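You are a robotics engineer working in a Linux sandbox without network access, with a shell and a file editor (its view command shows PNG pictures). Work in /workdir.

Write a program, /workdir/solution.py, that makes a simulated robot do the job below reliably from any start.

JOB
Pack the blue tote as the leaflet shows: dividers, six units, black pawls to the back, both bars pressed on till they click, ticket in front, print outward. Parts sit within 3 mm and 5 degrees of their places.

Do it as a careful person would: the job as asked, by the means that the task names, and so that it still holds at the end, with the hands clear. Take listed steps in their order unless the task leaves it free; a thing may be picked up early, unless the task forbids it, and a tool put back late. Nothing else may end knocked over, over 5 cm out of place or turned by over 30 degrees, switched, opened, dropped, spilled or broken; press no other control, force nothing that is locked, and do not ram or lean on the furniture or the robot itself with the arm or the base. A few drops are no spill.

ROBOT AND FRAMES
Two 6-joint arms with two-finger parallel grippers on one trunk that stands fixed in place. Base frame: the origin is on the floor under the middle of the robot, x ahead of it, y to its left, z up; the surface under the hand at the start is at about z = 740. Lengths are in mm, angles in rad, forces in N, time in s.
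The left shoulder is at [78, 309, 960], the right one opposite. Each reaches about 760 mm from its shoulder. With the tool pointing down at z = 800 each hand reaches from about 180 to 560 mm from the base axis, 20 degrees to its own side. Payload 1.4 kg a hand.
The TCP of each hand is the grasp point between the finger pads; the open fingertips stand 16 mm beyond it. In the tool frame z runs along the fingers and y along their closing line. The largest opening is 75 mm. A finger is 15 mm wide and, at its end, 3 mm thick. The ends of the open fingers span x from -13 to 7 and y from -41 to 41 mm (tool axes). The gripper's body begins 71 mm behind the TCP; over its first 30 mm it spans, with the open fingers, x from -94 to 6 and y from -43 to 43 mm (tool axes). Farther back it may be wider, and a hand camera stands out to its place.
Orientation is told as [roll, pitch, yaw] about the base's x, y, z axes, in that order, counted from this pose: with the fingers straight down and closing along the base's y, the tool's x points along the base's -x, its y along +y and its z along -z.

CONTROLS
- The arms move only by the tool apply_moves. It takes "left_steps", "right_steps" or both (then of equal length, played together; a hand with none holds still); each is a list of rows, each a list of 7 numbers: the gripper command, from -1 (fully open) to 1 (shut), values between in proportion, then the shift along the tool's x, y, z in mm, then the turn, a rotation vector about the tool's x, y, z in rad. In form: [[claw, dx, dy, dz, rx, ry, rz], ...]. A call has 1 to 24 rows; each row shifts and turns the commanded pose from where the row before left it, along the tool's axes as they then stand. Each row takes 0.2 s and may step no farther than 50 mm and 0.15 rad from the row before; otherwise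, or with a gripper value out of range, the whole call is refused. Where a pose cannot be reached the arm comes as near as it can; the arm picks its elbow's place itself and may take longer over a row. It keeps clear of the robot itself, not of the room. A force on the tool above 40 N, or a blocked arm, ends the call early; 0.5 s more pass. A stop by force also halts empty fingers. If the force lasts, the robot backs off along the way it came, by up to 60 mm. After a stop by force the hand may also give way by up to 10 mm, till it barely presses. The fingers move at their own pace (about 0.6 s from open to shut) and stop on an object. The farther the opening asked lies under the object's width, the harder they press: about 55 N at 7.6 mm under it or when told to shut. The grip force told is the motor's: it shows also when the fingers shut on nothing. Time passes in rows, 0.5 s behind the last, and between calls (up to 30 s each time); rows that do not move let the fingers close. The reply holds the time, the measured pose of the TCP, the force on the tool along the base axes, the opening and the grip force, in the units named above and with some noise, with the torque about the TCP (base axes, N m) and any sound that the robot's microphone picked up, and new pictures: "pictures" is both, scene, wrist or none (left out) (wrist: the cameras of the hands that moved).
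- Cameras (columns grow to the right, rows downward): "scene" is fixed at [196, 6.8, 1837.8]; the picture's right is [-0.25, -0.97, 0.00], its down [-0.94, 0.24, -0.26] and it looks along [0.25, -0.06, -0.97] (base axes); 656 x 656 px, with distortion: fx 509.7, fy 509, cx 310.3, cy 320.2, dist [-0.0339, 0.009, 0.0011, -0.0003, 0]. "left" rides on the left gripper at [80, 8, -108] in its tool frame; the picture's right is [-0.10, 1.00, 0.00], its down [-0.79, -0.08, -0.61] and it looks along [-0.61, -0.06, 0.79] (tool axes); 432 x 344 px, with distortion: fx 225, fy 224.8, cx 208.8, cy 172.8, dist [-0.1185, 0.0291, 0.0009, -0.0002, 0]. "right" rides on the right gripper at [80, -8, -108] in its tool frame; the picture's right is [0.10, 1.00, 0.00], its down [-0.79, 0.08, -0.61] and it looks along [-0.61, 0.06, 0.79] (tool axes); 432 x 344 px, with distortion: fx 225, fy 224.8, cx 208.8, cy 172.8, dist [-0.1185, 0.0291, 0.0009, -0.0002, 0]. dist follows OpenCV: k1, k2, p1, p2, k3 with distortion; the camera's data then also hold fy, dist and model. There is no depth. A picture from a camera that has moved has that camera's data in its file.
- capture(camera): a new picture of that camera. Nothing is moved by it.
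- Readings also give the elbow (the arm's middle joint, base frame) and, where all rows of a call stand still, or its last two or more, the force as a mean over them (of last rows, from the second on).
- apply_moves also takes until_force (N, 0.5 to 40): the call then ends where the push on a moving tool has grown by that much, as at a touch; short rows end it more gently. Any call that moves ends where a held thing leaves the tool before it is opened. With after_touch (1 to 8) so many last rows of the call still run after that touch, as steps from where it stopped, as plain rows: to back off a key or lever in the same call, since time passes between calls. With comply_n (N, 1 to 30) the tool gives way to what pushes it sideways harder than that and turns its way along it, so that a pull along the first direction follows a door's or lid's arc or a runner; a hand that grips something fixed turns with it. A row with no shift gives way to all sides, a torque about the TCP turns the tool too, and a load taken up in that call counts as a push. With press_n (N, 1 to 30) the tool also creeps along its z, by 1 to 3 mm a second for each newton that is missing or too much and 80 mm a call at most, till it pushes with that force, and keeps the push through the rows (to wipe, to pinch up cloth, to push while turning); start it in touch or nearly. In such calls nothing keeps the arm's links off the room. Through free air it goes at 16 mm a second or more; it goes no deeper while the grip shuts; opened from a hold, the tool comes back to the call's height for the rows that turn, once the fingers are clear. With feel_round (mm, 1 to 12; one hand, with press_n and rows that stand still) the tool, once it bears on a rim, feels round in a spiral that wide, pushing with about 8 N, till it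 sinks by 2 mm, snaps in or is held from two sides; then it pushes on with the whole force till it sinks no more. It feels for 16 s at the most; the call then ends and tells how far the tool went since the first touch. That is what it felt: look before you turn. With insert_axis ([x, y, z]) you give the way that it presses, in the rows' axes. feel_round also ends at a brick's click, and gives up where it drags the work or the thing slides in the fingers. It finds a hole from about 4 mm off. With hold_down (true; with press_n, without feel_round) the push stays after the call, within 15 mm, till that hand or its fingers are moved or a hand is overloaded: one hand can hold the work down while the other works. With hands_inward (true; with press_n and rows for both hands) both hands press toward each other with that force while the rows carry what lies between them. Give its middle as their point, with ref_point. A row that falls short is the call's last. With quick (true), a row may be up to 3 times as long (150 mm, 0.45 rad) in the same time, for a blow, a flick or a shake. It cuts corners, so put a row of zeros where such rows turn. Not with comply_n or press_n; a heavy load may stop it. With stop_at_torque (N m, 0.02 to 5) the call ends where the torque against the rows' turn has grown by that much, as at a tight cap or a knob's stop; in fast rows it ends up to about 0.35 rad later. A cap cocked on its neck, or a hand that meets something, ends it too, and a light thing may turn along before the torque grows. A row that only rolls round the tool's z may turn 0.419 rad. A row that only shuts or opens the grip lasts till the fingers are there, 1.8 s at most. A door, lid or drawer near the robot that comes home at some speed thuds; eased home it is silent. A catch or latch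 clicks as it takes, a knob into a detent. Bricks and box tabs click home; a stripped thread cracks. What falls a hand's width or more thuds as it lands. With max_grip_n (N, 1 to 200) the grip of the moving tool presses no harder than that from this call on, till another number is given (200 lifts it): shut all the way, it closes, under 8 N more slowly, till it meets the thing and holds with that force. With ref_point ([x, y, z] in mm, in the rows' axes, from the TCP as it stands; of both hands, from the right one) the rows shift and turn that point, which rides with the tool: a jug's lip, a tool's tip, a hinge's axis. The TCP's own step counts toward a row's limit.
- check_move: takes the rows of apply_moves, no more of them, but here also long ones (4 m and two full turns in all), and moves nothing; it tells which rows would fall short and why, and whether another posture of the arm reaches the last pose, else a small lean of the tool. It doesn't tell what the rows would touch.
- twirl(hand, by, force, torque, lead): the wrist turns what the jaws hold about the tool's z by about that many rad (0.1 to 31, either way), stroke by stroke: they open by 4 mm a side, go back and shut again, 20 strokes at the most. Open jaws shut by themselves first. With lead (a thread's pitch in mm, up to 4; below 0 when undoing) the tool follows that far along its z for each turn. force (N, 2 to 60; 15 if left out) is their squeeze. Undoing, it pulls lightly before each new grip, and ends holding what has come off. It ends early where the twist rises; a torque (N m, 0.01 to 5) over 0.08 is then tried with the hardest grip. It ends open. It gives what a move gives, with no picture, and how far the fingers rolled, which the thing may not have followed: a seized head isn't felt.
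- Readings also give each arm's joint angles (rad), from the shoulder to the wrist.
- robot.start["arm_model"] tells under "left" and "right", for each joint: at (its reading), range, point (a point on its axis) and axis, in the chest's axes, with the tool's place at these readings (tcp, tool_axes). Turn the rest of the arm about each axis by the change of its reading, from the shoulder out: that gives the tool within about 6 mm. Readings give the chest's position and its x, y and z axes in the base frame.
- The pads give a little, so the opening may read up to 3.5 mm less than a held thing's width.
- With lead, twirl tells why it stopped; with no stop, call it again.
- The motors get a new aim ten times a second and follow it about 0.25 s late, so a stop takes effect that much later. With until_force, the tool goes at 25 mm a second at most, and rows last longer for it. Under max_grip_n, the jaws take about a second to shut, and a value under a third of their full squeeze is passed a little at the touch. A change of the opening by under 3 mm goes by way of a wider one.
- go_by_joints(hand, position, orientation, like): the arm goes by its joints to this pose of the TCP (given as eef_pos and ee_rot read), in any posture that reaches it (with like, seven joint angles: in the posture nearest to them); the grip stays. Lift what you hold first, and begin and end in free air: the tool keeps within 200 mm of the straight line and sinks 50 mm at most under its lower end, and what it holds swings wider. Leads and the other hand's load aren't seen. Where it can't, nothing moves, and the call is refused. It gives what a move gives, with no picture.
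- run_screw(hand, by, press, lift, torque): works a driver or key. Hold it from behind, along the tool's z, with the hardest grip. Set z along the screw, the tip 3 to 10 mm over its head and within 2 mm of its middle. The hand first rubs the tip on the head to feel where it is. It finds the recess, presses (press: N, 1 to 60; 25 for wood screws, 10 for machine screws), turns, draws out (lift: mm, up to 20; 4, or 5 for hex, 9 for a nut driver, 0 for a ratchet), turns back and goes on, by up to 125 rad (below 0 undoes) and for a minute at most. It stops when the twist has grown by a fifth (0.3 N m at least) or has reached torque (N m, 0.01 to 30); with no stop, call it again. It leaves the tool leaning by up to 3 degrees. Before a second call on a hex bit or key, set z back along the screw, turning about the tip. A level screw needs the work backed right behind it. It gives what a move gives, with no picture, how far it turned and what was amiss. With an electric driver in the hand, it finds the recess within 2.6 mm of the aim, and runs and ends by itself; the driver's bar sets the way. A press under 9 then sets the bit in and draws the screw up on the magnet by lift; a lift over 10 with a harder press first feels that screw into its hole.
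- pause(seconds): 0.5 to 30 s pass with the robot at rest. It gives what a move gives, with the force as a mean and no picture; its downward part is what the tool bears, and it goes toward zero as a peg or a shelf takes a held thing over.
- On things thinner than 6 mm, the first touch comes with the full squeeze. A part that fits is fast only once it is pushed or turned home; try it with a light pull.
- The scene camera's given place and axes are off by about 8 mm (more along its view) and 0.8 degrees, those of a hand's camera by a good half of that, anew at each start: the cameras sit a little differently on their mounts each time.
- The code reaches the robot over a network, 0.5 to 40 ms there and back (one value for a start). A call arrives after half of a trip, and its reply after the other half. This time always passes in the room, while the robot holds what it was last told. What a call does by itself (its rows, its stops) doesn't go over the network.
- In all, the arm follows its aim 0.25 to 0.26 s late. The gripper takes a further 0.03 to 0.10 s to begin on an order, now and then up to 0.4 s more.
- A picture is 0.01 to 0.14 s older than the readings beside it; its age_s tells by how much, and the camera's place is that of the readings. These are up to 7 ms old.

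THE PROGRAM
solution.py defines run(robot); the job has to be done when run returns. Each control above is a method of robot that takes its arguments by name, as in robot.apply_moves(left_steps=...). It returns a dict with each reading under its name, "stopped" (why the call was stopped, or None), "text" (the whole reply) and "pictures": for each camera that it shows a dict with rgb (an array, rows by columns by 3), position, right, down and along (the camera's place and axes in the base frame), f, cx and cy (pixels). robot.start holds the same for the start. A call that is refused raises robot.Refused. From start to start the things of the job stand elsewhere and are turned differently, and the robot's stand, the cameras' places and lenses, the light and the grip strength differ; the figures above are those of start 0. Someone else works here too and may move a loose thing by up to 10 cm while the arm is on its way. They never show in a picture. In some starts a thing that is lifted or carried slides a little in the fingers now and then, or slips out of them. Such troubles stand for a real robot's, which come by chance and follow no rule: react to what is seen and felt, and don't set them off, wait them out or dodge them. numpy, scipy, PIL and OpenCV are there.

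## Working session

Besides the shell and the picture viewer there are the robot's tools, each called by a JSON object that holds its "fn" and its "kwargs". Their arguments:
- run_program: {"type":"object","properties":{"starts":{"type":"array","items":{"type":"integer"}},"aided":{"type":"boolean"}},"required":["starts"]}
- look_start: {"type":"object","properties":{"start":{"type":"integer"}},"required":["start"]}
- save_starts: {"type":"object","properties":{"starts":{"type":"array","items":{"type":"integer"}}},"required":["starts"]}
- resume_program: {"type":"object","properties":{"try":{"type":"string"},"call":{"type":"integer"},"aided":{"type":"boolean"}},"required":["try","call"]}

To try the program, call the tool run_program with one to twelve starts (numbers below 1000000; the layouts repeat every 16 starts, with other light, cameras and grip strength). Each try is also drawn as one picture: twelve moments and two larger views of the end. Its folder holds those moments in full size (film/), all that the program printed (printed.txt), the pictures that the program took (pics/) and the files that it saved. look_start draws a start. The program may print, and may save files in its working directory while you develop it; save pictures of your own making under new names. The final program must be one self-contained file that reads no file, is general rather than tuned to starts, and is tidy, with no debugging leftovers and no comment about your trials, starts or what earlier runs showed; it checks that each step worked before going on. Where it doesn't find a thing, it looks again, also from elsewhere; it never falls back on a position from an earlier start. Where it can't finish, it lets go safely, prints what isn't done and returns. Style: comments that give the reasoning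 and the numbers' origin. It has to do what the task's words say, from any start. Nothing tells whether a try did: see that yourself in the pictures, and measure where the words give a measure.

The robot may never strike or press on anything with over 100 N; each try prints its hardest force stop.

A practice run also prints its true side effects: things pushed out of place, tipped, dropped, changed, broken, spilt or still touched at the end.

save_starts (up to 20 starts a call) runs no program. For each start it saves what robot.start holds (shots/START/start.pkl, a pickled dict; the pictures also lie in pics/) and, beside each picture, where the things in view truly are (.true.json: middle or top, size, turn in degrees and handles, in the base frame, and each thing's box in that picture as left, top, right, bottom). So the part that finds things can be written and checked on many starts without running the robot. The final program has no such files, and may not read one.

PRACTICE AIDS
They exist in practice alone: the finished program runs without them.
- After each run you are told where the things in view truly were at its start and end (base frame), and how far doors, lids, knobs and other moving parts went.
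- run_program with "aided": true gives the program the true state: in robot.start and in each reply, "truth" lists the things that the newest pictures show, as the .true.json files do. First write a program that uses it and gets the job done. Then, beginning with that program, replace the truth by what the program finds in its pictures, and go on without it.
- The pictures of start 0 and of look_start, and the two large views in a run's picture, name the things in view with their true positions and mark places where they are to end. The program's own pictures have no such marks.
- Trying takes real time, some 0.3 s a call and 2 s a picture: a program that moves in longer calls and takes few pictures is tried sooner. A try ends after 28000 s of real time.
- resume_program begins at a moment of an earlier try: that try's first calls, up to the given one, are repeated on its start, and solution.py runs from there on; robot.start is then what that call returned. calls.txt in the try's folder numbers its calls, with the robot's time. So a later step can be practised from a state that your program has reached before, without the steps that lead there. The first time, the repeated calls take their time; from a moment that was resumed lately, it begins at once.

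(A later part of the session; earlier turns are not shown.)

View /workdir/v/a.png

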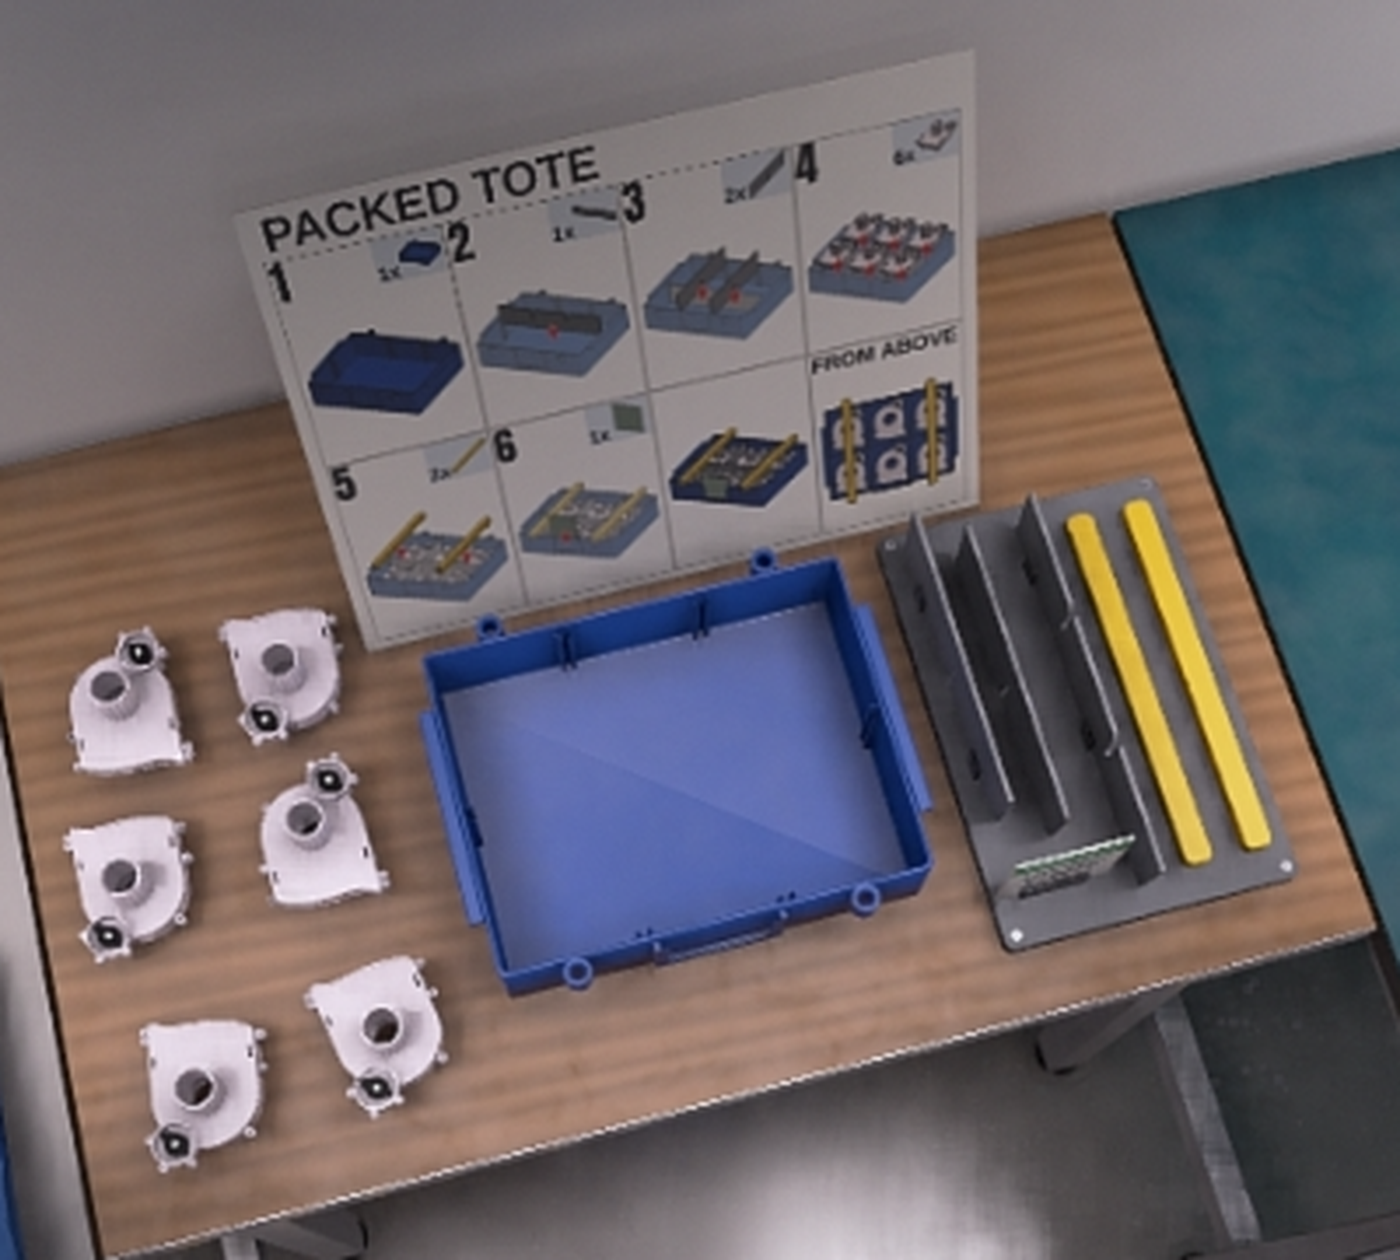

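```bash
cd /workdir; python3 -c "
from PIL import Image
W=Image.new('RGB',(4*492,4*400))
for i in range(16):
    im=Image.open(f'shots/{i}/pics/000_scene.png')
    W.paste(im.crop((0,0,656,533)).resize((492,400),Image.LANCZOS),((i%4)*492,(i//4)*400))
W.save('v/a.png')
"
python3 -c "
import json,pickle
for i in range(16):
    d=json.load(open(f'shots/{i}/pics/000_scene.true.json'))
    s=pickle.load(open(f'shots/{i}/start.pkl','rb'))
    print(i, s['left_eef_pos'], s['right_eef_pos'], s['chest position'], s['pictures']['scene']['position'], s['pictures']['scene']['f'], s['pictures']['scene']['rgb'].shape, s['pictures']['left']['f'], s['pictures']['left']['rgb'].shape)
    for t in d['things']:
        print('   ',t['name'],t['centre'],t['size'],t['yaw'],t['foot_top_z'], {k:v for k,v in t.items() if k not in ('name','centre','size','yaw','foot_top_z','box','tilt')} or '')
" | head -330
```

```text
0 [281.1, 431.2, 966.3] [240.1, -485.7, 963.2] [-0.1, 0.1, 960.1] [ 196.     6.8 1837.8] 509.7 (656, 656, 3) 225.0 (344, 432, 3)
    long divider [540.0, -353.0, 777.0] [262.0, 3.0, 50.0] 0.0 [752.0, 802.0] 
    short divider [575.0, -277.0, 777.0] [205.0, 3.0, 50.0] 0.0 [752.0, 802.0] 
    short divider [557.0, -307.0, 777.0] [205.0, 3.0, 50.0] 0.0 [752.0, 802.0] 
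    finished ratchet unit [441.0, 126.0, 767.0] [90.0, 76.0, 54.0] 11.0 [740.0, 794.0] 
    finished ratchet unit [433.0, 240.0, 767.0] [90.0, 76.0, 54.0] -7.0 [740.0, 794.0] 
    finished ratchet unit [572.0, 143.0, 767.0] [90.0, 76.0, 54.0] -178.0 [740.0, 794.0] 
    finished ratchet unit [572.0, 259.0, 767.0] [90.0, 76.0, 54.0] 0.0 [740.0, 794.0] 
    finished ratchet unit [687.0, 137.0, 767.0] [90.0, 76.0, 54.0] 0.0 [740.0, 794.0] 
    finished ratchet unit [689.0, 245.0, 767.0] [90.0, 76.0, 54.0] 180.0 [740.0, 794.0] 
    lot ticket [428.0, -298.0, 789.0] [74.0, 2.0, 74.0] -90.0 [752.0, 826.0] 
    yellow stacking bar [540.0, -391.0, 753.0] [18.0, 248.0, 22.0] -90.0 [742.0, 764.0] 
    yellow stacking bar [540.0, -431.0, 753.0] [18.0, 248.0, 22.0] -90.0 [742.0, 764.0] 
    folded blue t-shirt [418.0, 503.0, 769.0] [286.0, 372.0, 20.0] -89.0 [756.0, 781.0] 
    folded blue t-shirt [425.0, 506.0, 749.0] [286.0, 372.0, 20.0] -91.0 [736.0, 762.0] 
    jack board [404.0, -817.0, 755.0] [30.0, 44.0, 19.0] -90.0 [746.0, 765.0] 
1 [250.6, 478.3, 1015.3] [322.2, -92.7, 966.8] [0.1, -0.0, 959.8] [ 151.   332.7 1765.7] 611.4 (656, 656, 3) 225.0 (344, 432, 3)
    long divider [440.0, -253.0, 777.0] [262.0, 3.0, 50.0] 0.0 [752.0, 802.0] 
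    short divider [475.0, -177.0, 777.0] [205.0, 3.0, 50.0] 0.0 [752.0, 802.0] 
    short divider [458.0, -218.0, 777.0] [205.0, 3.0, 50.0] -4.0 [752.0, 802.0] 
    finished ratchet unit [338.0, 230.0, 767.0] [90.0, 76.0, 54.0] -3.0 [740.0, 794.0] 
    finished ratchet unit [352.0, 337.0, 767.0] [90.0, 76.0, 54.0] -3.0 [740.0, 794.0] 
    finished ratchet unit [450.0, 239.0, 767.0] [90.0, 76.0, 54.0] -174.0 [740.0, 794.0] 
    finished ratchet unit [467.0, 365.0, 767.0] [90.0, 76.0, 54.0] 8.0 [740.0, 794.0] 
    finished ratchet unit [603.0, 241.0, 767.0] [90.0, 76.0, 54.0] 3.0 [740.0, 794.0] 
    finished ratchet unit [661.0, 352.0, 767.0] [90.0, 76.0, 54.0] 163.0 [740.0, 794.0] 
    lot ticket [328.0, -198.0, 789.0] [74.0, 2.0, 74.0] -90.0 [752.0, 826.0] 
    yellow stacking bar [440.0, -291.0, 753.0] [18.0, 248.0, 22.0] -90.0 [742.0, 764.0] 
    yellow stacking bar [440.0, -331.0, 753.0] [18.0, 248.0, 22.0] -90.0 [742.0, 764.0] 
    blue tote [452.0, 15.0, 772.0] [290.0, 245.0, 64.0] -90.0 [740.0, 804.0] 
    folded blue t-shirt [318.0, 603.0, 769.0] [286.0, 372.0, 20.0] -89.0 [756.0, 781.0] 
    folded blue t-shirt [325.0, 606.0, 749.0] [286.0, 372.0, 20.0] -91.0 [736.0, 762.0] 
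    leaflet [695.0, -29.0, 873.0] [420.0, 193.0, 265.0] -91.0 [740.0, 1005.0] 
2 [302.5, 138.5, 968.5] [311.2, -117.0, 966.6] [0.0, -0.1, 960.0] [  23.4 -351.2 2075.6] 887.8 (656, 656, 3) 225.0 (344, 432, 3)
    long divider [440.0, -303.0, 777.0] [262.0, 3.0, 50.0] 0.0 [752.0, 802.0] 
    short divider [475.0, -227.0, 777.0] [205.0, 3.0, 50.0] 0.0 [752.0, 802.0] 
    short divider [475.0, -250.0, 777.0] [205.0, 3.0, 50.0] -1.0 [752.0, 802.0] 
    finished ratchet unit [341.0, 177.0, 767.0] [90.0, 76.0, 54.0] -12.0 [740.0, 794.0] 
    finished ratchet unit [354.0, 287.0, 767.0] [90.0, 76.0, 54.0] -1.0 [740.0, 794.0] 
    finished ratchet unit [470.0, 197.0, 767.0] [90.0, 76.0, 54.0] -179.0 [740.0, 794.0] 
    finished ratchet unit [472.0, 302.0, 767.0] [90.0, 76.0, 54.0] -4.0 [740.0, 794.0] 
    finished ratchet unit [604.0, 193.0, 767.0] [90.0, 76.0, 54.0] -3.0 [740.0, 794.0] 
    finished ratchet unit [605.0, 304.0, 767.0] [90.0, 76.0, 54.0] 168.0 [740.0, 794.0] 
    lot ticket [328.0, -248.0, 789.0] [74.0, 2.0, 74.0] -90.0 [752.0, 826.0] 
    yellow stacking bar [440.0, -341.0, 753.0] [18.0, 248.0, 22.0] -90.0 [742.0, 764.0] 
    yellow stacking bar [440.0, -381.0, 753.0] [18.0, 248.0, 22.0] -90.0 [742.0, 764.0] 
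    blue tote [452.0, -35.0, 772.0] [290.0, 245.0, 64.0] -90.0 [740.0, 804.0] 
    leaflet [697.0, -107.0, 873.0] [420.0, 193.0, 265.0] -89.0 [740.0, 1005.0] 
    folded blue t-shirt [319.0, 553.0, 769.0] [286.0, 372.0, 20.0] -89.0 [756.0, 781.0] 
3 [269.6, 453.4, 999.7] [308.4, -133.4, 968.0] [0.1, -0.0, 960.2] [  96.3 -214.4 2122.4] 750.5 (656, 656, 3) 225.0 (344, 432, 3)
    long divider [540.0, -303.0, 777.0] [262.0, 3.0, 50.0] 0.0 [752.0, 802.0] 
    short divider [574.0, -240.0, 777.0] [205.0, 3.0, 50.0] 2.0 [752.0, 802.0] 
    short divider [575.0, -265.0, 777.0] [205.0, 3.0, 50.0] 0.0 [752.0, 802.0] 
    finished ratchet unit [431.0, 193.0, 767.0] [90.0, 76.0, 54.0] -1.0 [740.0, 794.0] 
    finished ratchet unit [440.0, 297.0, 767.0] [90.0, 76.0, 54.0] -12.0 [740.0, 794.0] 
    finished ratchet unit [553.0, 181.0, 767.0] [90.0, 76.0, 54.0] 179.0 [740.0, 794.0] 
    finished ratchet unit [563.0, 292.0, 767.0] [90.0, 76.0, 54.0] 6.0 [740.0, 794.0] 
    finished ratchet unit [748.0, 194.0, 767.0] [90.0, 76.0, 54.0] 5.0 [740.0, 794.0] 
    finished ratchet unit [712.0, 303.0, 767.0] [90.0, 76.0, 54.0] -175.0 [740.0, 794.0] 
    lot ticket [428.0, -248.0, 789.0] [74.0, 2.0, 74.0] -90.0 [752.0, 826.0] 
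    yellow stacking bar [540.0, -341.0, 753.0] [18.0, 248.0, 22.0] -90.0 [742.0, 764.0] 
    yellow stacking bar [540.0, -381.0, 753.0] [18.0, 248.0, 22.0] -90.0 [742.0, 764.0] 
    folded blue t-shirt [419.0, 553.0, 769.0] [286.0, 372.0, 20.0] -89.0 [756.0, 781.0] 
    folded blue t-shirt [426.0, 556.0, 749.0] [286.0, 372.0, 20.0] -91.0 [736.0, 762.0] 
    blue tote [552.0, -35.0, 772.0] [290.0, 245.0, 64.0] -90.0 [740.0, 804.0] 
4 [335.0, 211.6, 967.3] [320.8, -87.5, 967.7] [0.0, 0.1, 960.2] [ 192.7 -773.7 1216. ] 669.3 (656, 656, 3) 225.0 (344, 432, 3)
    long divider [490.0, -253.0, 777.0] [262.0, 3.0, 50.0] 0.0 [752.0, 802.0] 
    short divider [525.0, -177.0, 777.0] [205.0, 3.0, 50.0] 0.0 [752.0, 802.0] 
    short divider [500.0, -226.0, 777.0] [205.0, 3.0, 50.0] -3.0 [752.0, 802.0] 
    finished ratchet unit [380.0, 237.0, 767.0] [90.0, 76.0, 54.0] 5.0 [740.0, 794.0] 
    finished ratchet unit [403.0, 348.0, 767.0] [90.0, 76.0, 54.0] 0.0 [740.0, 794.0] 
    finished ratchet unit [501.0, 224.0, 767.0] [90.0, 76.0, 54.0] -168.0 [740.0, 794.0] 
    finished ratchet unit [516.0, 328.0, 767.0] [90.0, 76.0, 54.0] 6.0 [740.0, 794.0] 
    finished ratchet unit [653.0, 241.0, 767.0] [90.0, 76.0, 54.0] -5.0 [740.0, 794.0] 
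    finished ratchet unit [684.0, 361.0, 767.0] [90.0, 76.0, 54.0] -175.0 [740.0, 794.0] 
    lot ticket [378.0, -198.0, 789.0] [74.0, 2.0, 74.0] -90.0 [752.0, 826.0] 
    yellow stacking bar [490.0, -291.0, 753.0] [18.0, 248.0, 22.0] -90.0 [742.0, 764.0] 
    yellow stacking bar [490.0, -331.0, 753.0] [18.0, 248.0, 22.0] -90.0 [742.0, 764.0] 
    blue tote [502.0, 15.0, 772.0] [290.0, 245.0, 64.0] -90.0 [740.0, 804.0] 
    folded blue t-shirt [369.0, 603.0, 769.0] [286.0, 372.0, 20.0] -89.0 [756.0, 781.0] 
    leaflet [742.0, -25.0, 873.0] [420.0, 193.0, 265.0] -90.0 [740.0, 1005.0] 
    folded blue t-shirt [376.0, 606.0, 749.0] [286.0, 372.0, 20.0] -91.0 [736.0, 762.0] 
5 [292.3, 159.3, 1013.5] [290.2, -418.9, 1006.3] [-0.0, 0.0, 960.0] [  17.2   -3.3 2158.2] 757.1 (656, 656, 3) 225.0 (344, 432, 3)
    long divider [440.0, -203.0, 777.0] [262.0, 3.0, 50.0] 0.0 [752.0, 802.0] 
    short divider [475.0, -127.0, 777.0] [205.0, 3.0, 50.0] 0.0 [752.0, 802.0] 
    short divider [475.0, -165.0, 777.0] [205.0, 3.0, 50.0] 0.0 [752.0, 802.0] 
    finished ratchet unit [338.0, 292.0, 767.0] [90.0, 76.0, 54.0] 2.0 [740.0, 794.0] 
    finished ratchet unit [342.0, 397.0, 767.0] [90.0, 76.0, 54.0] -7.0 [740.0, 794.0] 
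    finished ratchet unit [461.0, 279.0, 767.0] [90.0, 76.0, 54.0] -160.0 [740.0, 794.0] 
    finished ratchet unit [459.0, 390.0, 767.0] [90.0, 76.0, 54.0] 1.0 [740.0, 794.0] 
    finished ratchet unit [587.0, 287.0, 767.0] [90.0, 76.0, 54.0] 0.0 [740.0, 794.0] 
    finished ratchet unit [686.0, 387.0, 767.0] [90.0, 76.0, 54.0] 171.0 [740.0, 794.0] 
    lot ticket [328.0, -148.0, 789.0] [74.0, 2.0, 74.0] -90.0 [752.0, 826.0] 
    yellow stacking bar [440.0, -241.0, 753.0] [18.0, 248.0, 22.0] -90.0 [742.0, 764.0] 
    yellow stacking bar [440.0, -281.0, 753.0] [18.0, 248.0, 22.0] -90.0 [742.0, 764.0] 
    blue tote [452.0, 65.0, 772.0] [290.0, 245.0, 64.0] -90.0 [740.0, 804.0] 
    jack board [304.0, -667.0, 755.0] [30.0, 44.0, 19.0] -90.0 [746.0, 765.0] 
    jack board [370.0, -667.0, 755.0] [30.0, 44.0, 19.0] -90.0 [746.0, 765.0] 
    jack board [436.0, -667.0, 755.0] [30.0, 44.0, 19.0] -90.0 [746.0, 765.0] 
6 [268.7, 448.9, 964.5] [255.4, -476.0, 1019.9] [-0.0, -0.0, 960.0] [  64.  -111.6 1799.1] 579.4 (656, 656, 3) 225.0 (344, 432, 3)
    long divider [490.0, -303.0, 777.0] [262.0, 3.0, 50.0] 0.0 [752.0, 802.0] 
    short divider [525.0, -227.0, 777.0] [205.0, 3.0, 50.0] 0.0 [752.0, 802.0] 
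    short divider [506.0, -253.0, 777.0] [205.0, 3.0, 50.0] -1.0 [752.0, 802.0] 
    finished ratchet unit [402.0, 175.0, 767.0] [90.0, 76.0, 54.0] -1.0 [740.0, 794.0] 
    finished ratchet unit [382.0, 287.0, 767.0] [90.0, 76.0, 54.0] 12.0 [740.0, 794.0] 
    finished ratchet unit [516.0, 180.0, 767.0] [90.0, 76.0, 54.0] -178.0 [740.0, 794.0] 
    finished ratchet unit [518.0, 298.0, 767.0] [90.0, 76.0, 54.0] 5.0 [740.0, 794.0] 
    finished ratchet unit [650.0, 194.0, 767.0] [90.0, 76.0, 54.0] 5.0 [740.0, 794.0] 
    finished ratchet unit [676.0, 306.0, 767.0] [90.0, 76.0, 54.0] 165.0 [740.0, 794.0] 
    lot ticket [378.0, -248.0, 789.0] [74.0, 2.0, 74.0] -90.0 [752.0, 826.0] 
    yellow stacking bar [490.0, -341.0, 753.0] [18.0, 248.0, 22.0] -90.0 [742.0, 764.0] 
    yellow stacking bar [490.0, -381.0, 753.0] [18.0, 248.0, 22.0] -90.0 [742.0, 764.0] 
    folded blue t-shirt [369.0, 553.0, 769.0] [286.0, 372.0, 20.0] -89.0 [756.0, 781.0] 
    folded blue t-shirt [376.0, 556.0, 749.0] [286.0, 372.0, 20.0] -91.0 [736.0, 762.0] 
    jack board [354.0, -767.0, 755.0] [30.0, 44.0, 19.0] -90.0 [746.0, 765.0] 
    jack board [420.0, -767.0, 755.0] [30.0, 44.0, 19.0] -90.0 [746.0, 765.0] 
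7 [251.6, 473.7, 963.7] [270.6, -449.9, 964.0] [-0.0, 0.1, 960.1] [ 239.4  107.4 1847.8] 538.7 (656, 656, 3) 225.0 (344, 432, 3)
    long divider [540.0, -253.0, 777.0] [262.0, 3.0, 50.0] 0.0 [752.0, 802.0] 
    short divider [555.0, -186.0, 777.0] [205.0, 3.0, 50.0] 1.0 [752.0, 802.0] 
    short divider [569.0, -229.0, 777.0] [205.0, 3.0, 50.0] 2.0 [752.0, 802.0] 
    finished ratchet unit [447.0, 226.0, 767.0] [90.0, 76.0, 54.0] 6.0 [740.0, 794.0] 
    finished ratchet unit [443.0, 342.0, 767.0] [90.0, 76.0, 54.0] -7.0 [740.0, 794.0] 
    finished ratchet unit [568.0, 229.0, 767.0] [90.0, 76.0, 54.0] -178.0 [740.0, 794.0] 
    finished ratchet unit [575.0, 363.0, 767.0] [90.0, 76.0, 54.0] 0.0 [740.0, 794.0] 
    finished ratchet unit [714.0, 240.0, 767.0] [90.0, 76.0, 54.0] 1.0 [740.0, 794.0] 
    finished ratchet unit [710.0, 358.0, 767.0] [90.0, 76.0, 54.0] 169.0 [740.0, 794.0] 
    lot ticket [428.0, -198.0, 789.0] [74.0, 2.0, 74.0] -90.0 [752.0, 826.0] 
    yellow stacking bar [540.0, -291.0, 753.0] [18.0, 248.0, 22.0] -90.0 [742.0, 764.0] 
    yellow stacking bar [540.0, -331.0, 753.0] [18.0, 248.0, 22.0] -90.0 [742.0, 764.0] 
    folded blue t-shirt [419.0, 603.0, 769.0] [286.0, 372.0, 20.0] -89.0 [756.0, 781.0] 
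    folded blue t-shirt [426.0, 606.0, 749.0] [286.0, 372.0, 20.0] -91.0 [736.0, 762.0] 
    jack board [404.0, -717.0, 755.0] [30.0, 44.0, 19.0] -90.0 [746.0, 765.0] 
    jack board [470.0, -717.0, 755.0] [30.0, 44.0, 19.0] -90.0 [746.0, 765.0] 
8 [310.9, 246.6, 1025.5] [284.1, -425.0, 961.9] [-0.1, -0.0, 960.2] [ 206.6  -78.1 1811.9] 621.3 (656, 656, 3) 225.0 (344, 432, 3)
    long divider [490.0, -203.0, 777.0] [262.0, 3.0, 50.0] 0.0 [752.0, 802.0] 
    short divider [526.0, -140.0, 777.0] [205.0, 3.0, 50.0] 3.0 [752.0, 802.0] 
    short divider [525.0, -165.0, 777.0] [205.0, 3.0, 50.0] 0.0 [752.0, 802.0] 
    finished ratchet unit [400.0, 284.0, 767.0] [90.0, 76.0, 54.0] 3.0 [740.0, 794.0] 
    finished ratchet unit [390.0, 388.0, 767.0] [90.0, 76.0, 54.0] -6.0 [740.0, 794.0] 
    finished ratchet unit [509.0, 288.0, 767.0] [90.0, 76.0, 54.0] -180.0 [740.0, 794.0] 
    finished ratchet unit [505.0, 406.0, 767.0] [90.0, 76.0, 54.0] 9.0 [740.0, 794.0] 
    finished ratchet unit [692.0, 293.0, 767.0] [90.0, 76.0, 54.0] 4.0 [740.0, 794.0] 
    finished ratchet unit [653.0, 395.0, 767.0] [90.0, 76.0, 54.0] 174.0 [740.0, 794.0] 
    lot ticket [378.0, -148.0, 789.0] [74.0, 2.0, 74.0] -90.0 [752.0, 826.0] 
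    yellow stacking bar [490.0, -241.0, 753.0] [18.0, 248.0, 22.0] -90.0 [742.0, 764.0] 
    yellow stacking bar [490.0, -281.0, 753.0] [18.0, 248.0, 22.0] -90.0 [742.0, 764.0] 
    jack board [354.0, -667.0, 755.0] [30.0, 44.0, 19.0] -90.0 [746.0, 765.0] 
    jack board [420.0, -667.0, 755.0] [30.0, 44.0, 19.0] -90.0 [746.0, 765.0] 
    blue tote [502.0, 65.0, 772.0] [290.0, 245.0, 64.0] -90.0 [740.0, 804.0] 
    jack board [354.0, -727.0, 755.0] [30.0, 44.0, 19.0] -90.0 [746.0, 765.0] 
9 [264.8, 455.4, 964.1] [255.2, -473.3, 964.6] [0.1, 0.1, 960.0] [ 146.9 -541.7 1649.9] 601.8 (656, 656, 3) 225.0 (344, 432, 3)
    long divider [540.0, -303.0, 777.0] [262.0, 3.0, 50.0] 0.0 [752.0, 802.0] 
    short divider [575.0, -227.0, 777.0] [205.0, 3.0, 50.0] 0.0 [752.0, 802.0] 
    short divider [570.0, -281.0, 777.0] [205.0, 3.0, 50.0] 0.0 [752.0, 802.0] 
    finished ratchet unit [446.0, 178.0, 767.0] [90.0, 76.0, 54.0] -5.0 [740.0, 794.0] 
    finished ratchet unit [434.0, 288.0, 767.0] [90.0, 76.0, 54.0] -5.0 [740.0, 794.0] 
    finished ratchet unit [559.0, 181.0, 767.0] [90.0, 76.0, 54.0] 178.0 [740.0, 794.0] 
    finished ratchet unit [562.0, 306.0, 767.0] [90.0, 76.0, 54.0] 11.0 [740.0, 794.0] 
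    finished ratchet unit [704.0, 196.0, 767.0] [90.0, 76.0, 54.0] 4.0 [740.0, 794.0] 
    finished ratchet unit [814.0, 222.0, 767.0] [90.0, 76.0, 54.0] 178.0 [740.0, 794.0] 
    lot ticket [428.0, -248.0, 789.0] [74.0, 2.0, 74.0] -90.0 [752.0, 826.0] 
    yellow stacking bar [540.0, -341.0, 753.0] [18.0, 248.0, 22.0] -90.0 [742.0, 764.0] 
    yellow stacking bar [540.0, -381.0, 753.0] [18.0, 248.0, 22.0] -90.0 [742.0, 764.0] 
    folded blue t-shirt [419.0, 553.0, 769.0] [286.0, 372.0, 20.0] -89.0 [756.0, 781.0] 
    folded blue t-shirt [426.0, 556.0, 749.0] [286.0, 372.0, 20.0] -91.0 [736.0, 762.0] 
    jack board [404.0, -767.0, 755.0] [30.0, 44.0, 19.0] -90.0 [746.0, 765.0] 
    jack board [470.0, -767.0, 755.0] [30.0, 44.0, 19.0] -90.0 [746.0, 765.0] 
10 [339.6, 211.2, 966.9] [283.9, -428.8, 963.3] [0.0, -0.1, 960.1] [ 227.8  188.  1807.3] 632.5 (656, 656, 3) 225.0 (344, 432, 3)
    long divider [540.0, -203.0, 777.0] [262.0, 3.0, 50.0] 0.0 [752.0, 802.0] 
    short divider [575.0, -127.0, 777.0] [205.0, 3.0, 50.0] 0.0 [752.0, 802.0] 
    short divider [566.0, -181.0, 777.0] [205.0, 3.0, 50.0] -1.0 [752.0, 802.0] 
    finished ratchet unit [444.0, 271.0, 767.0] [90.0, 76.0, 54.0] 3.0 [740.0, 794.0] 
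    finished ratchet unit [434.0, 374.0, 767.0] [90.0, 76.0, 54.0] -7.0 [740.0, 794.0] 
    finished ratchet unit [570.0, 276.0, 767.0] [90.0, 76.0, 54.0] -177.0 [740.0, 794.0] 
    finished ratchet unit [545.0, 407.0, 767.0] [90.0, 76.0, 54.0] -1.0 [740.0, 794.0] 
    finished ratchet unit [687.0, 287.0, 767.0] [90.0, 76.0, 54.0] 0.0 [740.0, 794.0] 
    finished ratchet unit [715.0, 391.0, 767.0] [90.0, 76.0, 54.0] 171.0 [740.0, 794.0] 
    lot ticket [428.0, -148.0, 789.0] [74.0, 2.0, 74.0] -90.0 [752.0, 826.0] 
    yellow stacking bar [540.0, -241.0, 753.0] [18.0, 248.0, 22.0] -90.0 [742.0, 764.0] 
    yellow stacking bar [540.0, -281.0, 753.0] [18.0, 248.0, 22.0] -90.0 [742.0, 764.0] 
    blue tote [552.0, 65.0, 772.0] [290.0, 245.0, 64.0] -90.0 [740.0, 804.0] 
    jack board [404.0, -667.0, 755.0] [30.0, 44.0, 19.0] -90.0 [746.0, 765.0] 
    jack board [470.0, -667.0, 755.0] [30.0, 44.0, 19.0] -90.0 [746.0, 765.0] 
    jack board [404.0, -727.0, 755.0] [30.0, 44.0, 19.0] -90.0 [746.0, 765.0] 
11 [339.4, 203.7, 966.2] [272.7, -449.7, 1003.5] [0.1, -0.0, 960.0] [ 265.9 -286.4 1795.6] 686.9 (656, 656, 3) 225.0 (344, 432, 3)
    long divider [540.0, -253.0, 777.0] [262.0, 3.0, 50.0] 0.0 [752.0, 802.0] 
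    short divider [575.0, -177.0, 777.0] [205.0, 3.0, 50.0] 0.0 [752.0, 802.0] 
    short divider [570.0, -211.0, 777.0] [205.0, 3.0, 50.0] -4.0 [752.0, 802.0] 
    finished ratchet unit [425.0, 238.0, 767.0] [90.0, 76.0, 54.0] -7.0 [740.0, 794.0] 
    finished ratchet unit [442.0, 361.0, 767.0] [90.0, 76.0, 54.0] -3.0 [740.0, 794.0] 
    finished ratchet unit [552.0, 234.0, 767.0] [90.0, 76.0, 54.0] 168.0 [740.0, 794.0] 
    finished ratchet unit [573.0, 354.0, 767.0] [90.0, 76.0, 54.0] 6.0 [740.0, 794.0] 
    finished ratchet unit [687.0, 237.0, 767.0] [90.0, 76.0, 54.0] 0.0 [740.0, 794.0] 
    finished ratchet unit [701.0, 362.0, 767.0] [90.0, 76.0, 54.0] 177.0 [740.0, 794.0] 
    lot ticket [428.0, -198.0, 789.0] [74.0, 2.0, 74.0] -90.0 [752.0, 826.0] 
    yellow stacking bar [540.0, -291.0, 753.0] [18.0, 248.0, 22.0] -90.0 [742.0, 764.0] 
    yellow stacking bar [540.0, -331.0, 753.0] [18.0, 248.0, 22.0] -90.0 [742.0, 764.0] 
    blue tote [552.0, 15.0, 772.0] [290.0, 245.0, 64.0] -90.0 [740.0, 804.0] 
    jack board [404.0, -717.0, 755.0] [30.0, 44.0, 19.0] -90.0 [746.0, 765.0] 
    jack board [470.0, -717.0, 755.0] [30.0, 44.0, 19.0] -90.0 [746.0, 765.0] 
    jack board [404.0, -777.0, 755.0] [30.0, 44.0, 19.0] -90.0 [746.0, 765.0] 
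12 [253.3, 479.5, 1024.4] [320.6, -94.3, 967.4] [0.1, -0.0, 960.1] [  26.2  166.4 1779.6] 640.4 (656, 656, 3) 225.0 (344, 432, 3)
    long divider [440.0, -253.0, 777.0] [262.0, 3.0, 50.0] 0.0 [752.0, 802.0] 
    short divider [467.0, -188.0, 777.0] [205.0, 3.0, 50.0] -4.0 [752.0, 802.0] 
    short divider [475.0, -215.0, 777.0] [205.0, 3.0, 50.0] 0.0 [752.0, 802.0] 
    finished ratchet unit [335.0, 234.0, 767.0] [90.0, 76.0, 54.0] 15.0 [740.0, 794.0] 
    finished ratchet unit [333.0, 351.0, 767.0] [90.0, 76.0, 54.0] 3.0 [740.0, 794.0] 
    finished ratchet unit [472.0, 226.0, 767.0] [90.0, 76.0, 54.0] -173.0 [740.0, 794.0] 
    finished ratchet unit [463.0, 363.0, 767.0] [90.0, 76.0, 54.0] 5.0 [740.0, 794.0] 
    finished ratchet unit [587.0, 237.0, 767.0] [90.0, 76.0, 54.0] 0.0 [740.0, 794.0] 
    finished ratchet unit [619.0, 344.0, 767.0] [90.0, 76.0, 54.0] -178.0 [740.0, 794.0] 
    lot ticket [328.0, -198.0, 789.0] [74.0, 2.0, 74.0] -90.0 [752.0, 826.0] 
    yellow stacking bar [440.0, -291.0, 753.0] [18.0, 248.0, 22.0] -90.0 [742.0, 764.0] 
    yellow stacking bar [440.0, -331.0, 753.0] [18.0, 248.0, 22.0] -90.0 [742.0, 764.0] 
    blue tote [452.0, 15.0, 772.0] [290.0, 245.0, 64.0] -90.0 [740.0, 804.0] 
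    folded blue t-shirt [318.0, 603.0, 769.0] [286.0, 372.0, 20.0] -89.0 [756.0, 781.0] 
    folded blue t-shirt [325.0, 606.0, 749.0] [286.0, 372.0, 20.0] -91.0 [736.0, 762.0] 
    leaflet [692.0, -25.0, 873.0] [420.0, 193.0, 265.0] -90.0 [740.0, 1005.0] 
13 [187.6, 515.5, 964.2] [269.4, -11.7, 968.3] [-0.0, 0.0, 960.1] [ -22.3  185.6 1767.3] 664.8 (656, 656, 3) 225.0 (344, 432, 3)
    long divider [390.0, -153.0, 777.0] [262.0, 3.0, 50.0] 0.0 [752.0, 802.0] 
    short divider [425.0, -77.0, 777.0] [205.0, 3.0, 50.0] 0.0 [752.0, 802.0] 
    short divider [411.0, -123.0, 777.0] [205.0, 3.0, 50.0] 1.0 [752.0, 802.0] 
    finished ratchet unit [306.0, 329.0, 767.0] [90.0, 76.0, 54.0] 0.0 [740.0, 794.0] 
    finished ratchet unit [283.0, 432.0, 767.0] [90.0, 76.0, 54.0] -17.0 [740.0, 794.0] 
    finished ratchet unit [427.0, 333.0, 767.0] [90.0, 76.0, 54.0] 175.0 [740.0, 794.0] 
    finished ratchet unit [416.0, 446.0, 767.0] [90.0, 76.0, 54.0] 18.0 [740.0, 794.0] 
    finished ratchet unit [548.0, 342.0, 767.0] [90.0, 76.0, 54.0] 6.0 [740.0, 794.0] 
    finished ratchet unit [550.0, 449.0, 767.0] [90.0, 76.0, 54.0] 166.0 [740.0, 794.0] 
    lot ticket [278.0, -98.0, 789.0] [74.0, 2.0, 74.0] -90.0 [752.0, 826.0] 
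    yellow stacking bar [390.0, -191.0, 753.0] [18.0, 248.0, 22.0] -90.0 [742.0, 764.0] 
    yellow stacking bar [390.0, -231.0, 753.0] [18.0, 248.0, 22.0] -90.0 [742.0, 764.0] 
    folded blue t-shirt [269.0, 703.0, 769.0] [286.0, 372.0, 20.0] -89.0 [756.0, 781.0] 
    blue tote [402.0, 115.0, 772.0] [290.0, 245.0, 64.0] -90.0 [740.0, 804.0] 
    folded blue t-shirt [276.0, 706.0, 749.0] [286.0, 372.0, 20.0] -91.0 [736.0, 762.0] 
    leaflet [642.0, 75.0, 873.0] [420.0, 193.0, 265.0] -90.0 [740.0, 1005.0] 
14 [278.3, 432.1, 964.1] [239.4, -487.2, 962.8] [0.2, -0.1, 960.0] [ 215.1 -198.6 1838.7] 595.5 (656, 656, 3) 225.0 (344, 432, 3)
    long divider [540.0, -353.0, 777.0] [262.0, 3.0, 50.0] 0.0 [752.0, 802.0] 
    short divider [565.0, -289.0, 777.0] [205.0, 3.0, 50.0] -2.0 [752.0, 802.0] 
    short divider [575.0, -315.0, 777.0] [205.0, 3.0, 50.0] 0.0 [752.0, 802.0] 
    finished ratchet unit [434.0, 132.0, 767.0] [90.0, 76.0, 54.0] 13.0 [740.0, 794.0] 
    finished ratchet unit [429.0, 247.0, 767.0] [90.0, 76.0, 54.0] -20.0 [740.0, 794.0] 
    finished ratchet unit [565.0, 135.0, 767.0] [90.0, 76.0, 54.0] 168.0 [740.0, 794.0] 
    finished ratchet unit [560.0, 257.0, 767.0] [90.0, 76.0, 54.0] 5.0 [740.0, 794.0] 
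    finished ratchet unit [704.0, 145.0, 767.0] [90.0, 76.0, 54.0] 4.0 [740.0, 794.0] 
    finished ratchet unit [725.0, 254.0, 767.0] [90.0, 76.0, 54.0] -170.0 [740.0, 794.0] 
    lot ticket [428.0, -298.0, 789.0] [74.0, 2.0, 74.0] -90.0 [752.0, 826.0] 
    yellow stacking bar [540.0, -391.0, 753.0] [18.0, 248.0, 22.0] -90.0 [742.0, 764.0] 
    yellow stacking bar [540.0, -431.0, 753.0] [18.0, 248.0, 22.0] -90.0 [742.0, 764.0] 
    folded blue t-shirt [418.0, 503.0, 769.0] [286.0, 372.0, 20.0] -89.0 [756.0, 781.0] 
    folded blue t-shirt [425.0, 506.0, 749.0] [286.0, 372.0, 20.0] -91.0 [736.0, 762.0] 
    jack board [404.0, -817.0, 755.0] [30.0, 44.0, 19.0] -90.0 [746.0, 765.0] 
15 [231.2, 499.1, 963.8] [285.1, -421.8, 1005.4] [-0.0, -0.1, 959.9] [ 205.2    7.2 1842.4] 500.8 (656, 656, 3) 225.0 (344, 432, 3)
    long divider [490.0, -203.0, 777.0] [262.0, 3.0, 50.0] 0.0 [752.0, 802.0] 
    short divider [521.0, -136.0, 777.0] [205.0, 3.0, 50.0] 0.0 [752.0, 802.0] 
    short divider [526.0, -180.0, 777.0] [205.0, 3.0, 50.0] 1.0 [752.0, 802.0] 
    finished ratchet unit [378.0, 283.0, 767.0] [90.0, 76.0, 54.0] -2.0 [740.0, 794.0] 
    finished ratchet unit [384.0, 397.0, 767.0] [90.0, 76.0, 54.0] 10.0 [740.0, 794.0] 
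    finished ratchet unit [502.0, 286.0, 767.0] [90.0, 76.0, 54.0] -161.0 [740.0, 794.0] 
    finished ratchet unit [506.0, 403.0, 767.0] [90.0, 76.0, 54.0] -1.0 [740.0, 794.0] 
    finished ratchet unit [621.0, 292.0, 767.0] [90.0, 76.0, 54.0] 1.0 [740.0, 794.0] 
    finished ratchet unit [629.0, 398.0, 767.0] [90.0, 76.0, 54.0] -177.0 [740.0, 794.0] 
    lot ticket [378.0, -148.0, 789.0] [74.0, 2.0, 74.0] -90.0 [752.0, 826.0] 
    yellow stacking bar [490.0, -241.0, 753.0] [18.0, 248.0, 22.0] -90.0 [742.0, 764.0] 
    yellow stacking bar [490.0, -281.0, 753.0] [18.0, 248.0, 22.0] -90.0 [742.0, 764.0] 
    folded blue t-shirt [369.0, 653.0, 769.0] [286.0, 372.0, 20.0] -89.0 [756.0, 781.0] 
    folded blue t-shirt [376.0, 656.0, 749.0] [286.0, 372.0, 20.0] -91.0 [736.0, 762.0] 
    jack board [354.0, -667.0, 755.0] [30.0, 44.0, 19.0] -90.0 [746.0, 765.0] 
    jack board [420.0, -667.0, 755.0] [30.0, 44.0, 19.0] -90.0 [746.0, 765.0] 
```

View /workdir/v/a.png

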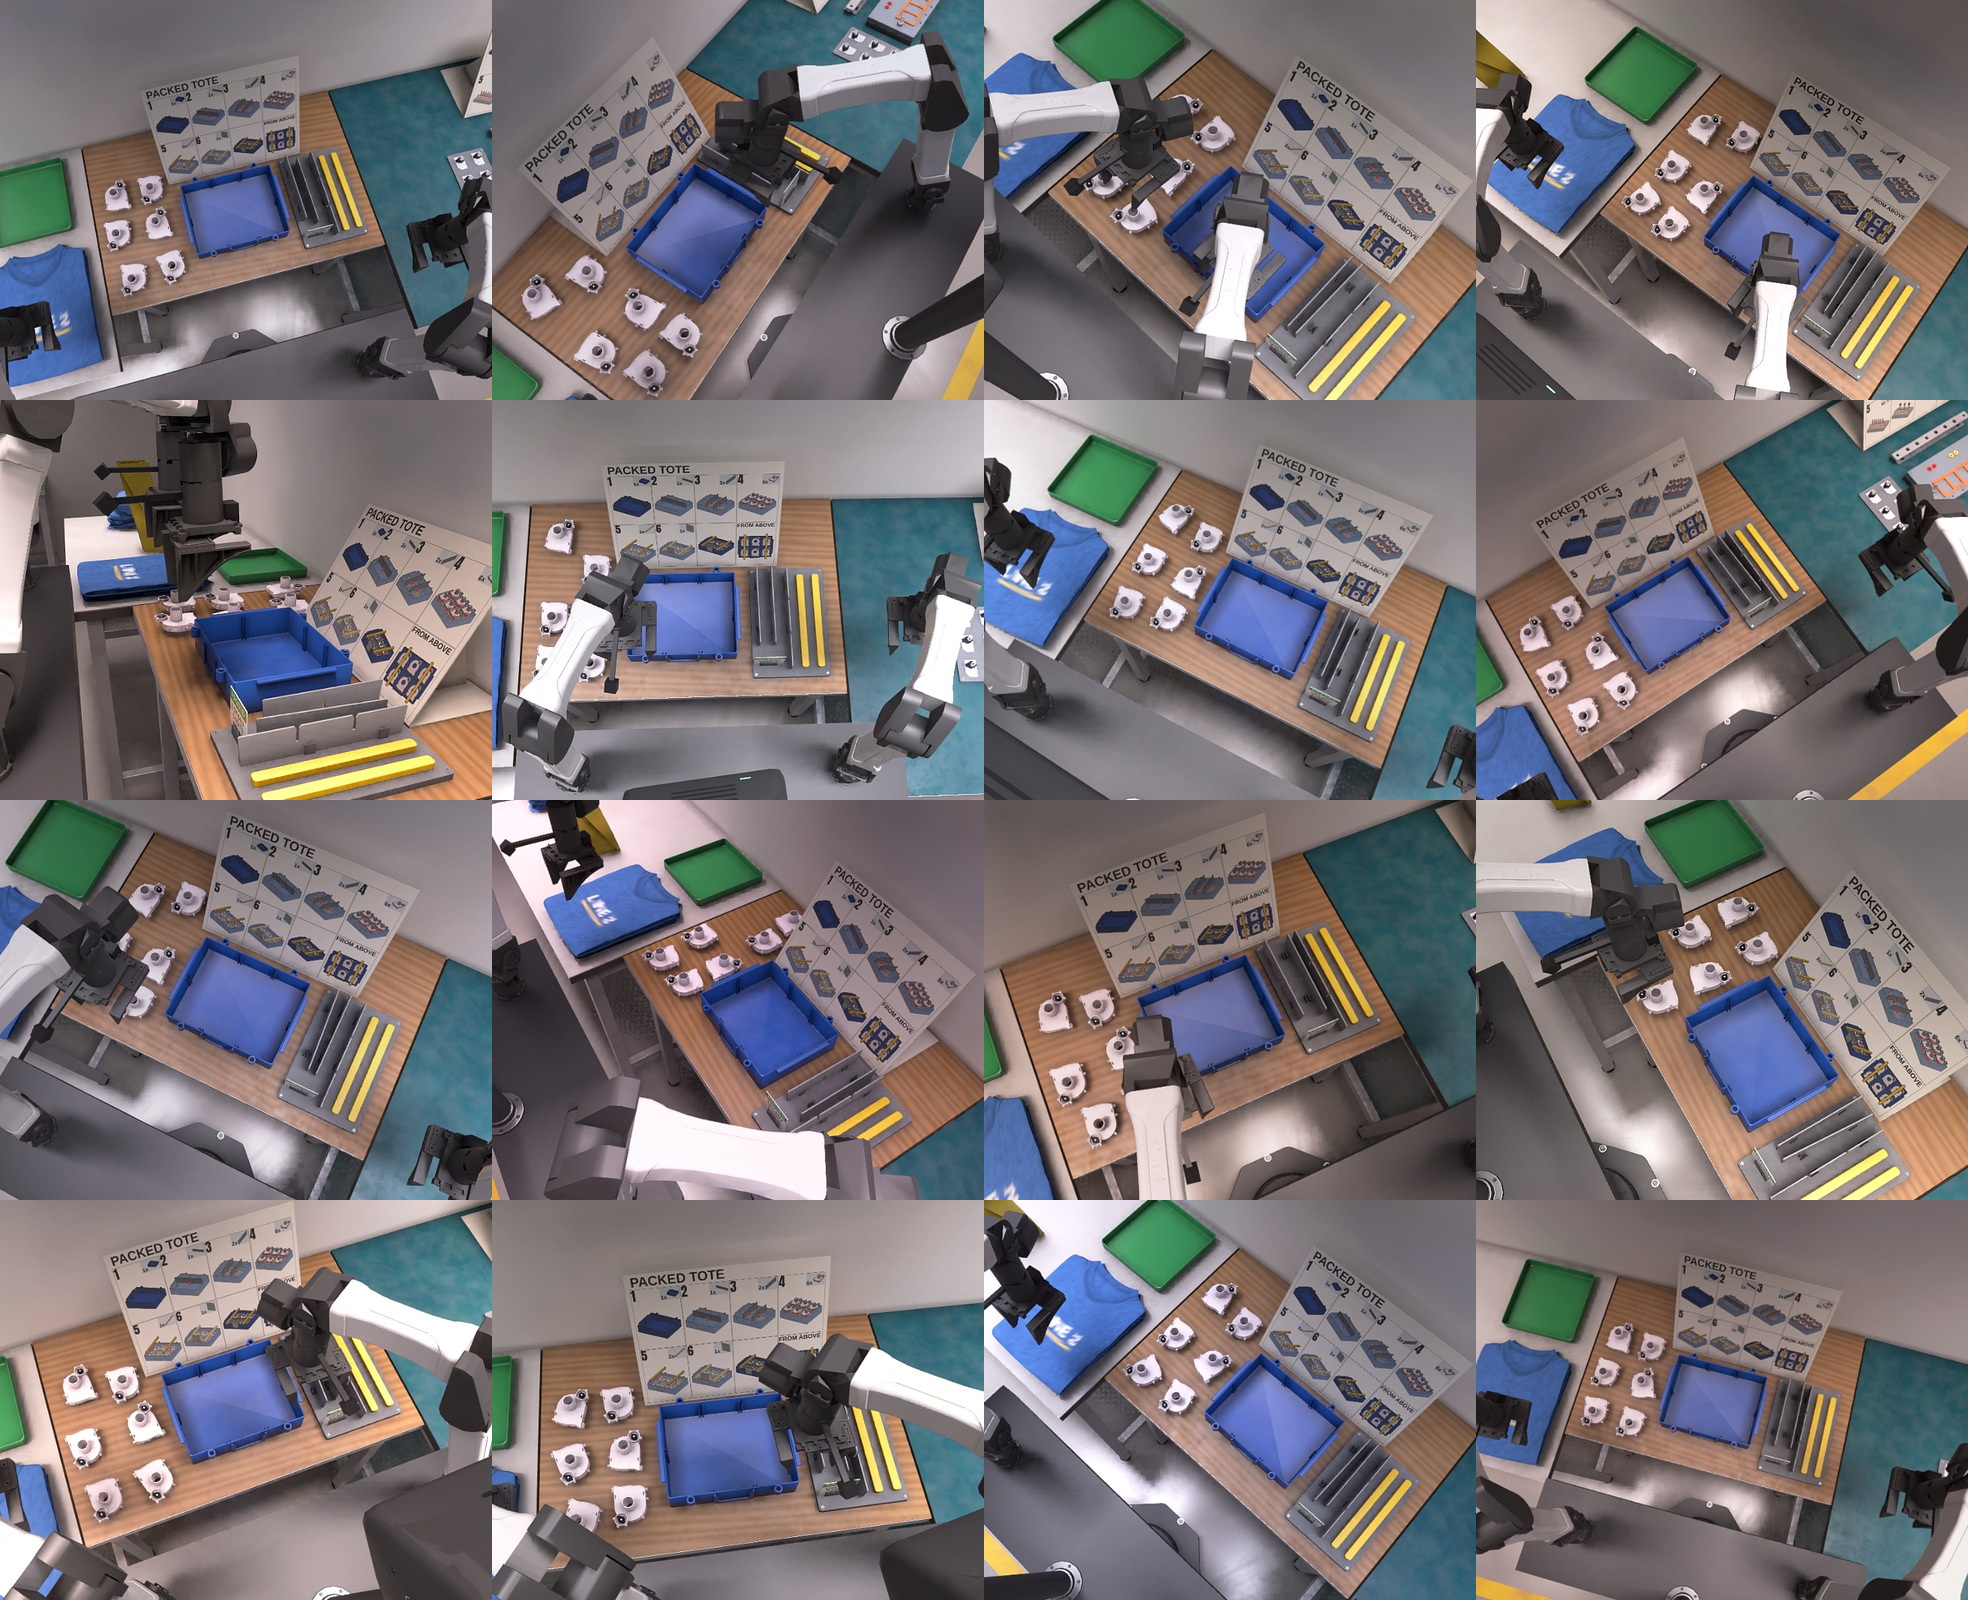

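```bash
cd /workdir; python3 -c "
from PIL import Image
im=Image.open('shots/4/pics/000_scene.png')
im.crop((180,220,656,580)).resize((1666,1260),Image.LANCZOS).save('v/a.png')
im=Image.open('shots/13/pics/000_scene.png')
im.crop((160,50,460,240)).resize((1500,950),Image.LANCZOS).save('v/b.png')
"
```

```text
(no output)
```

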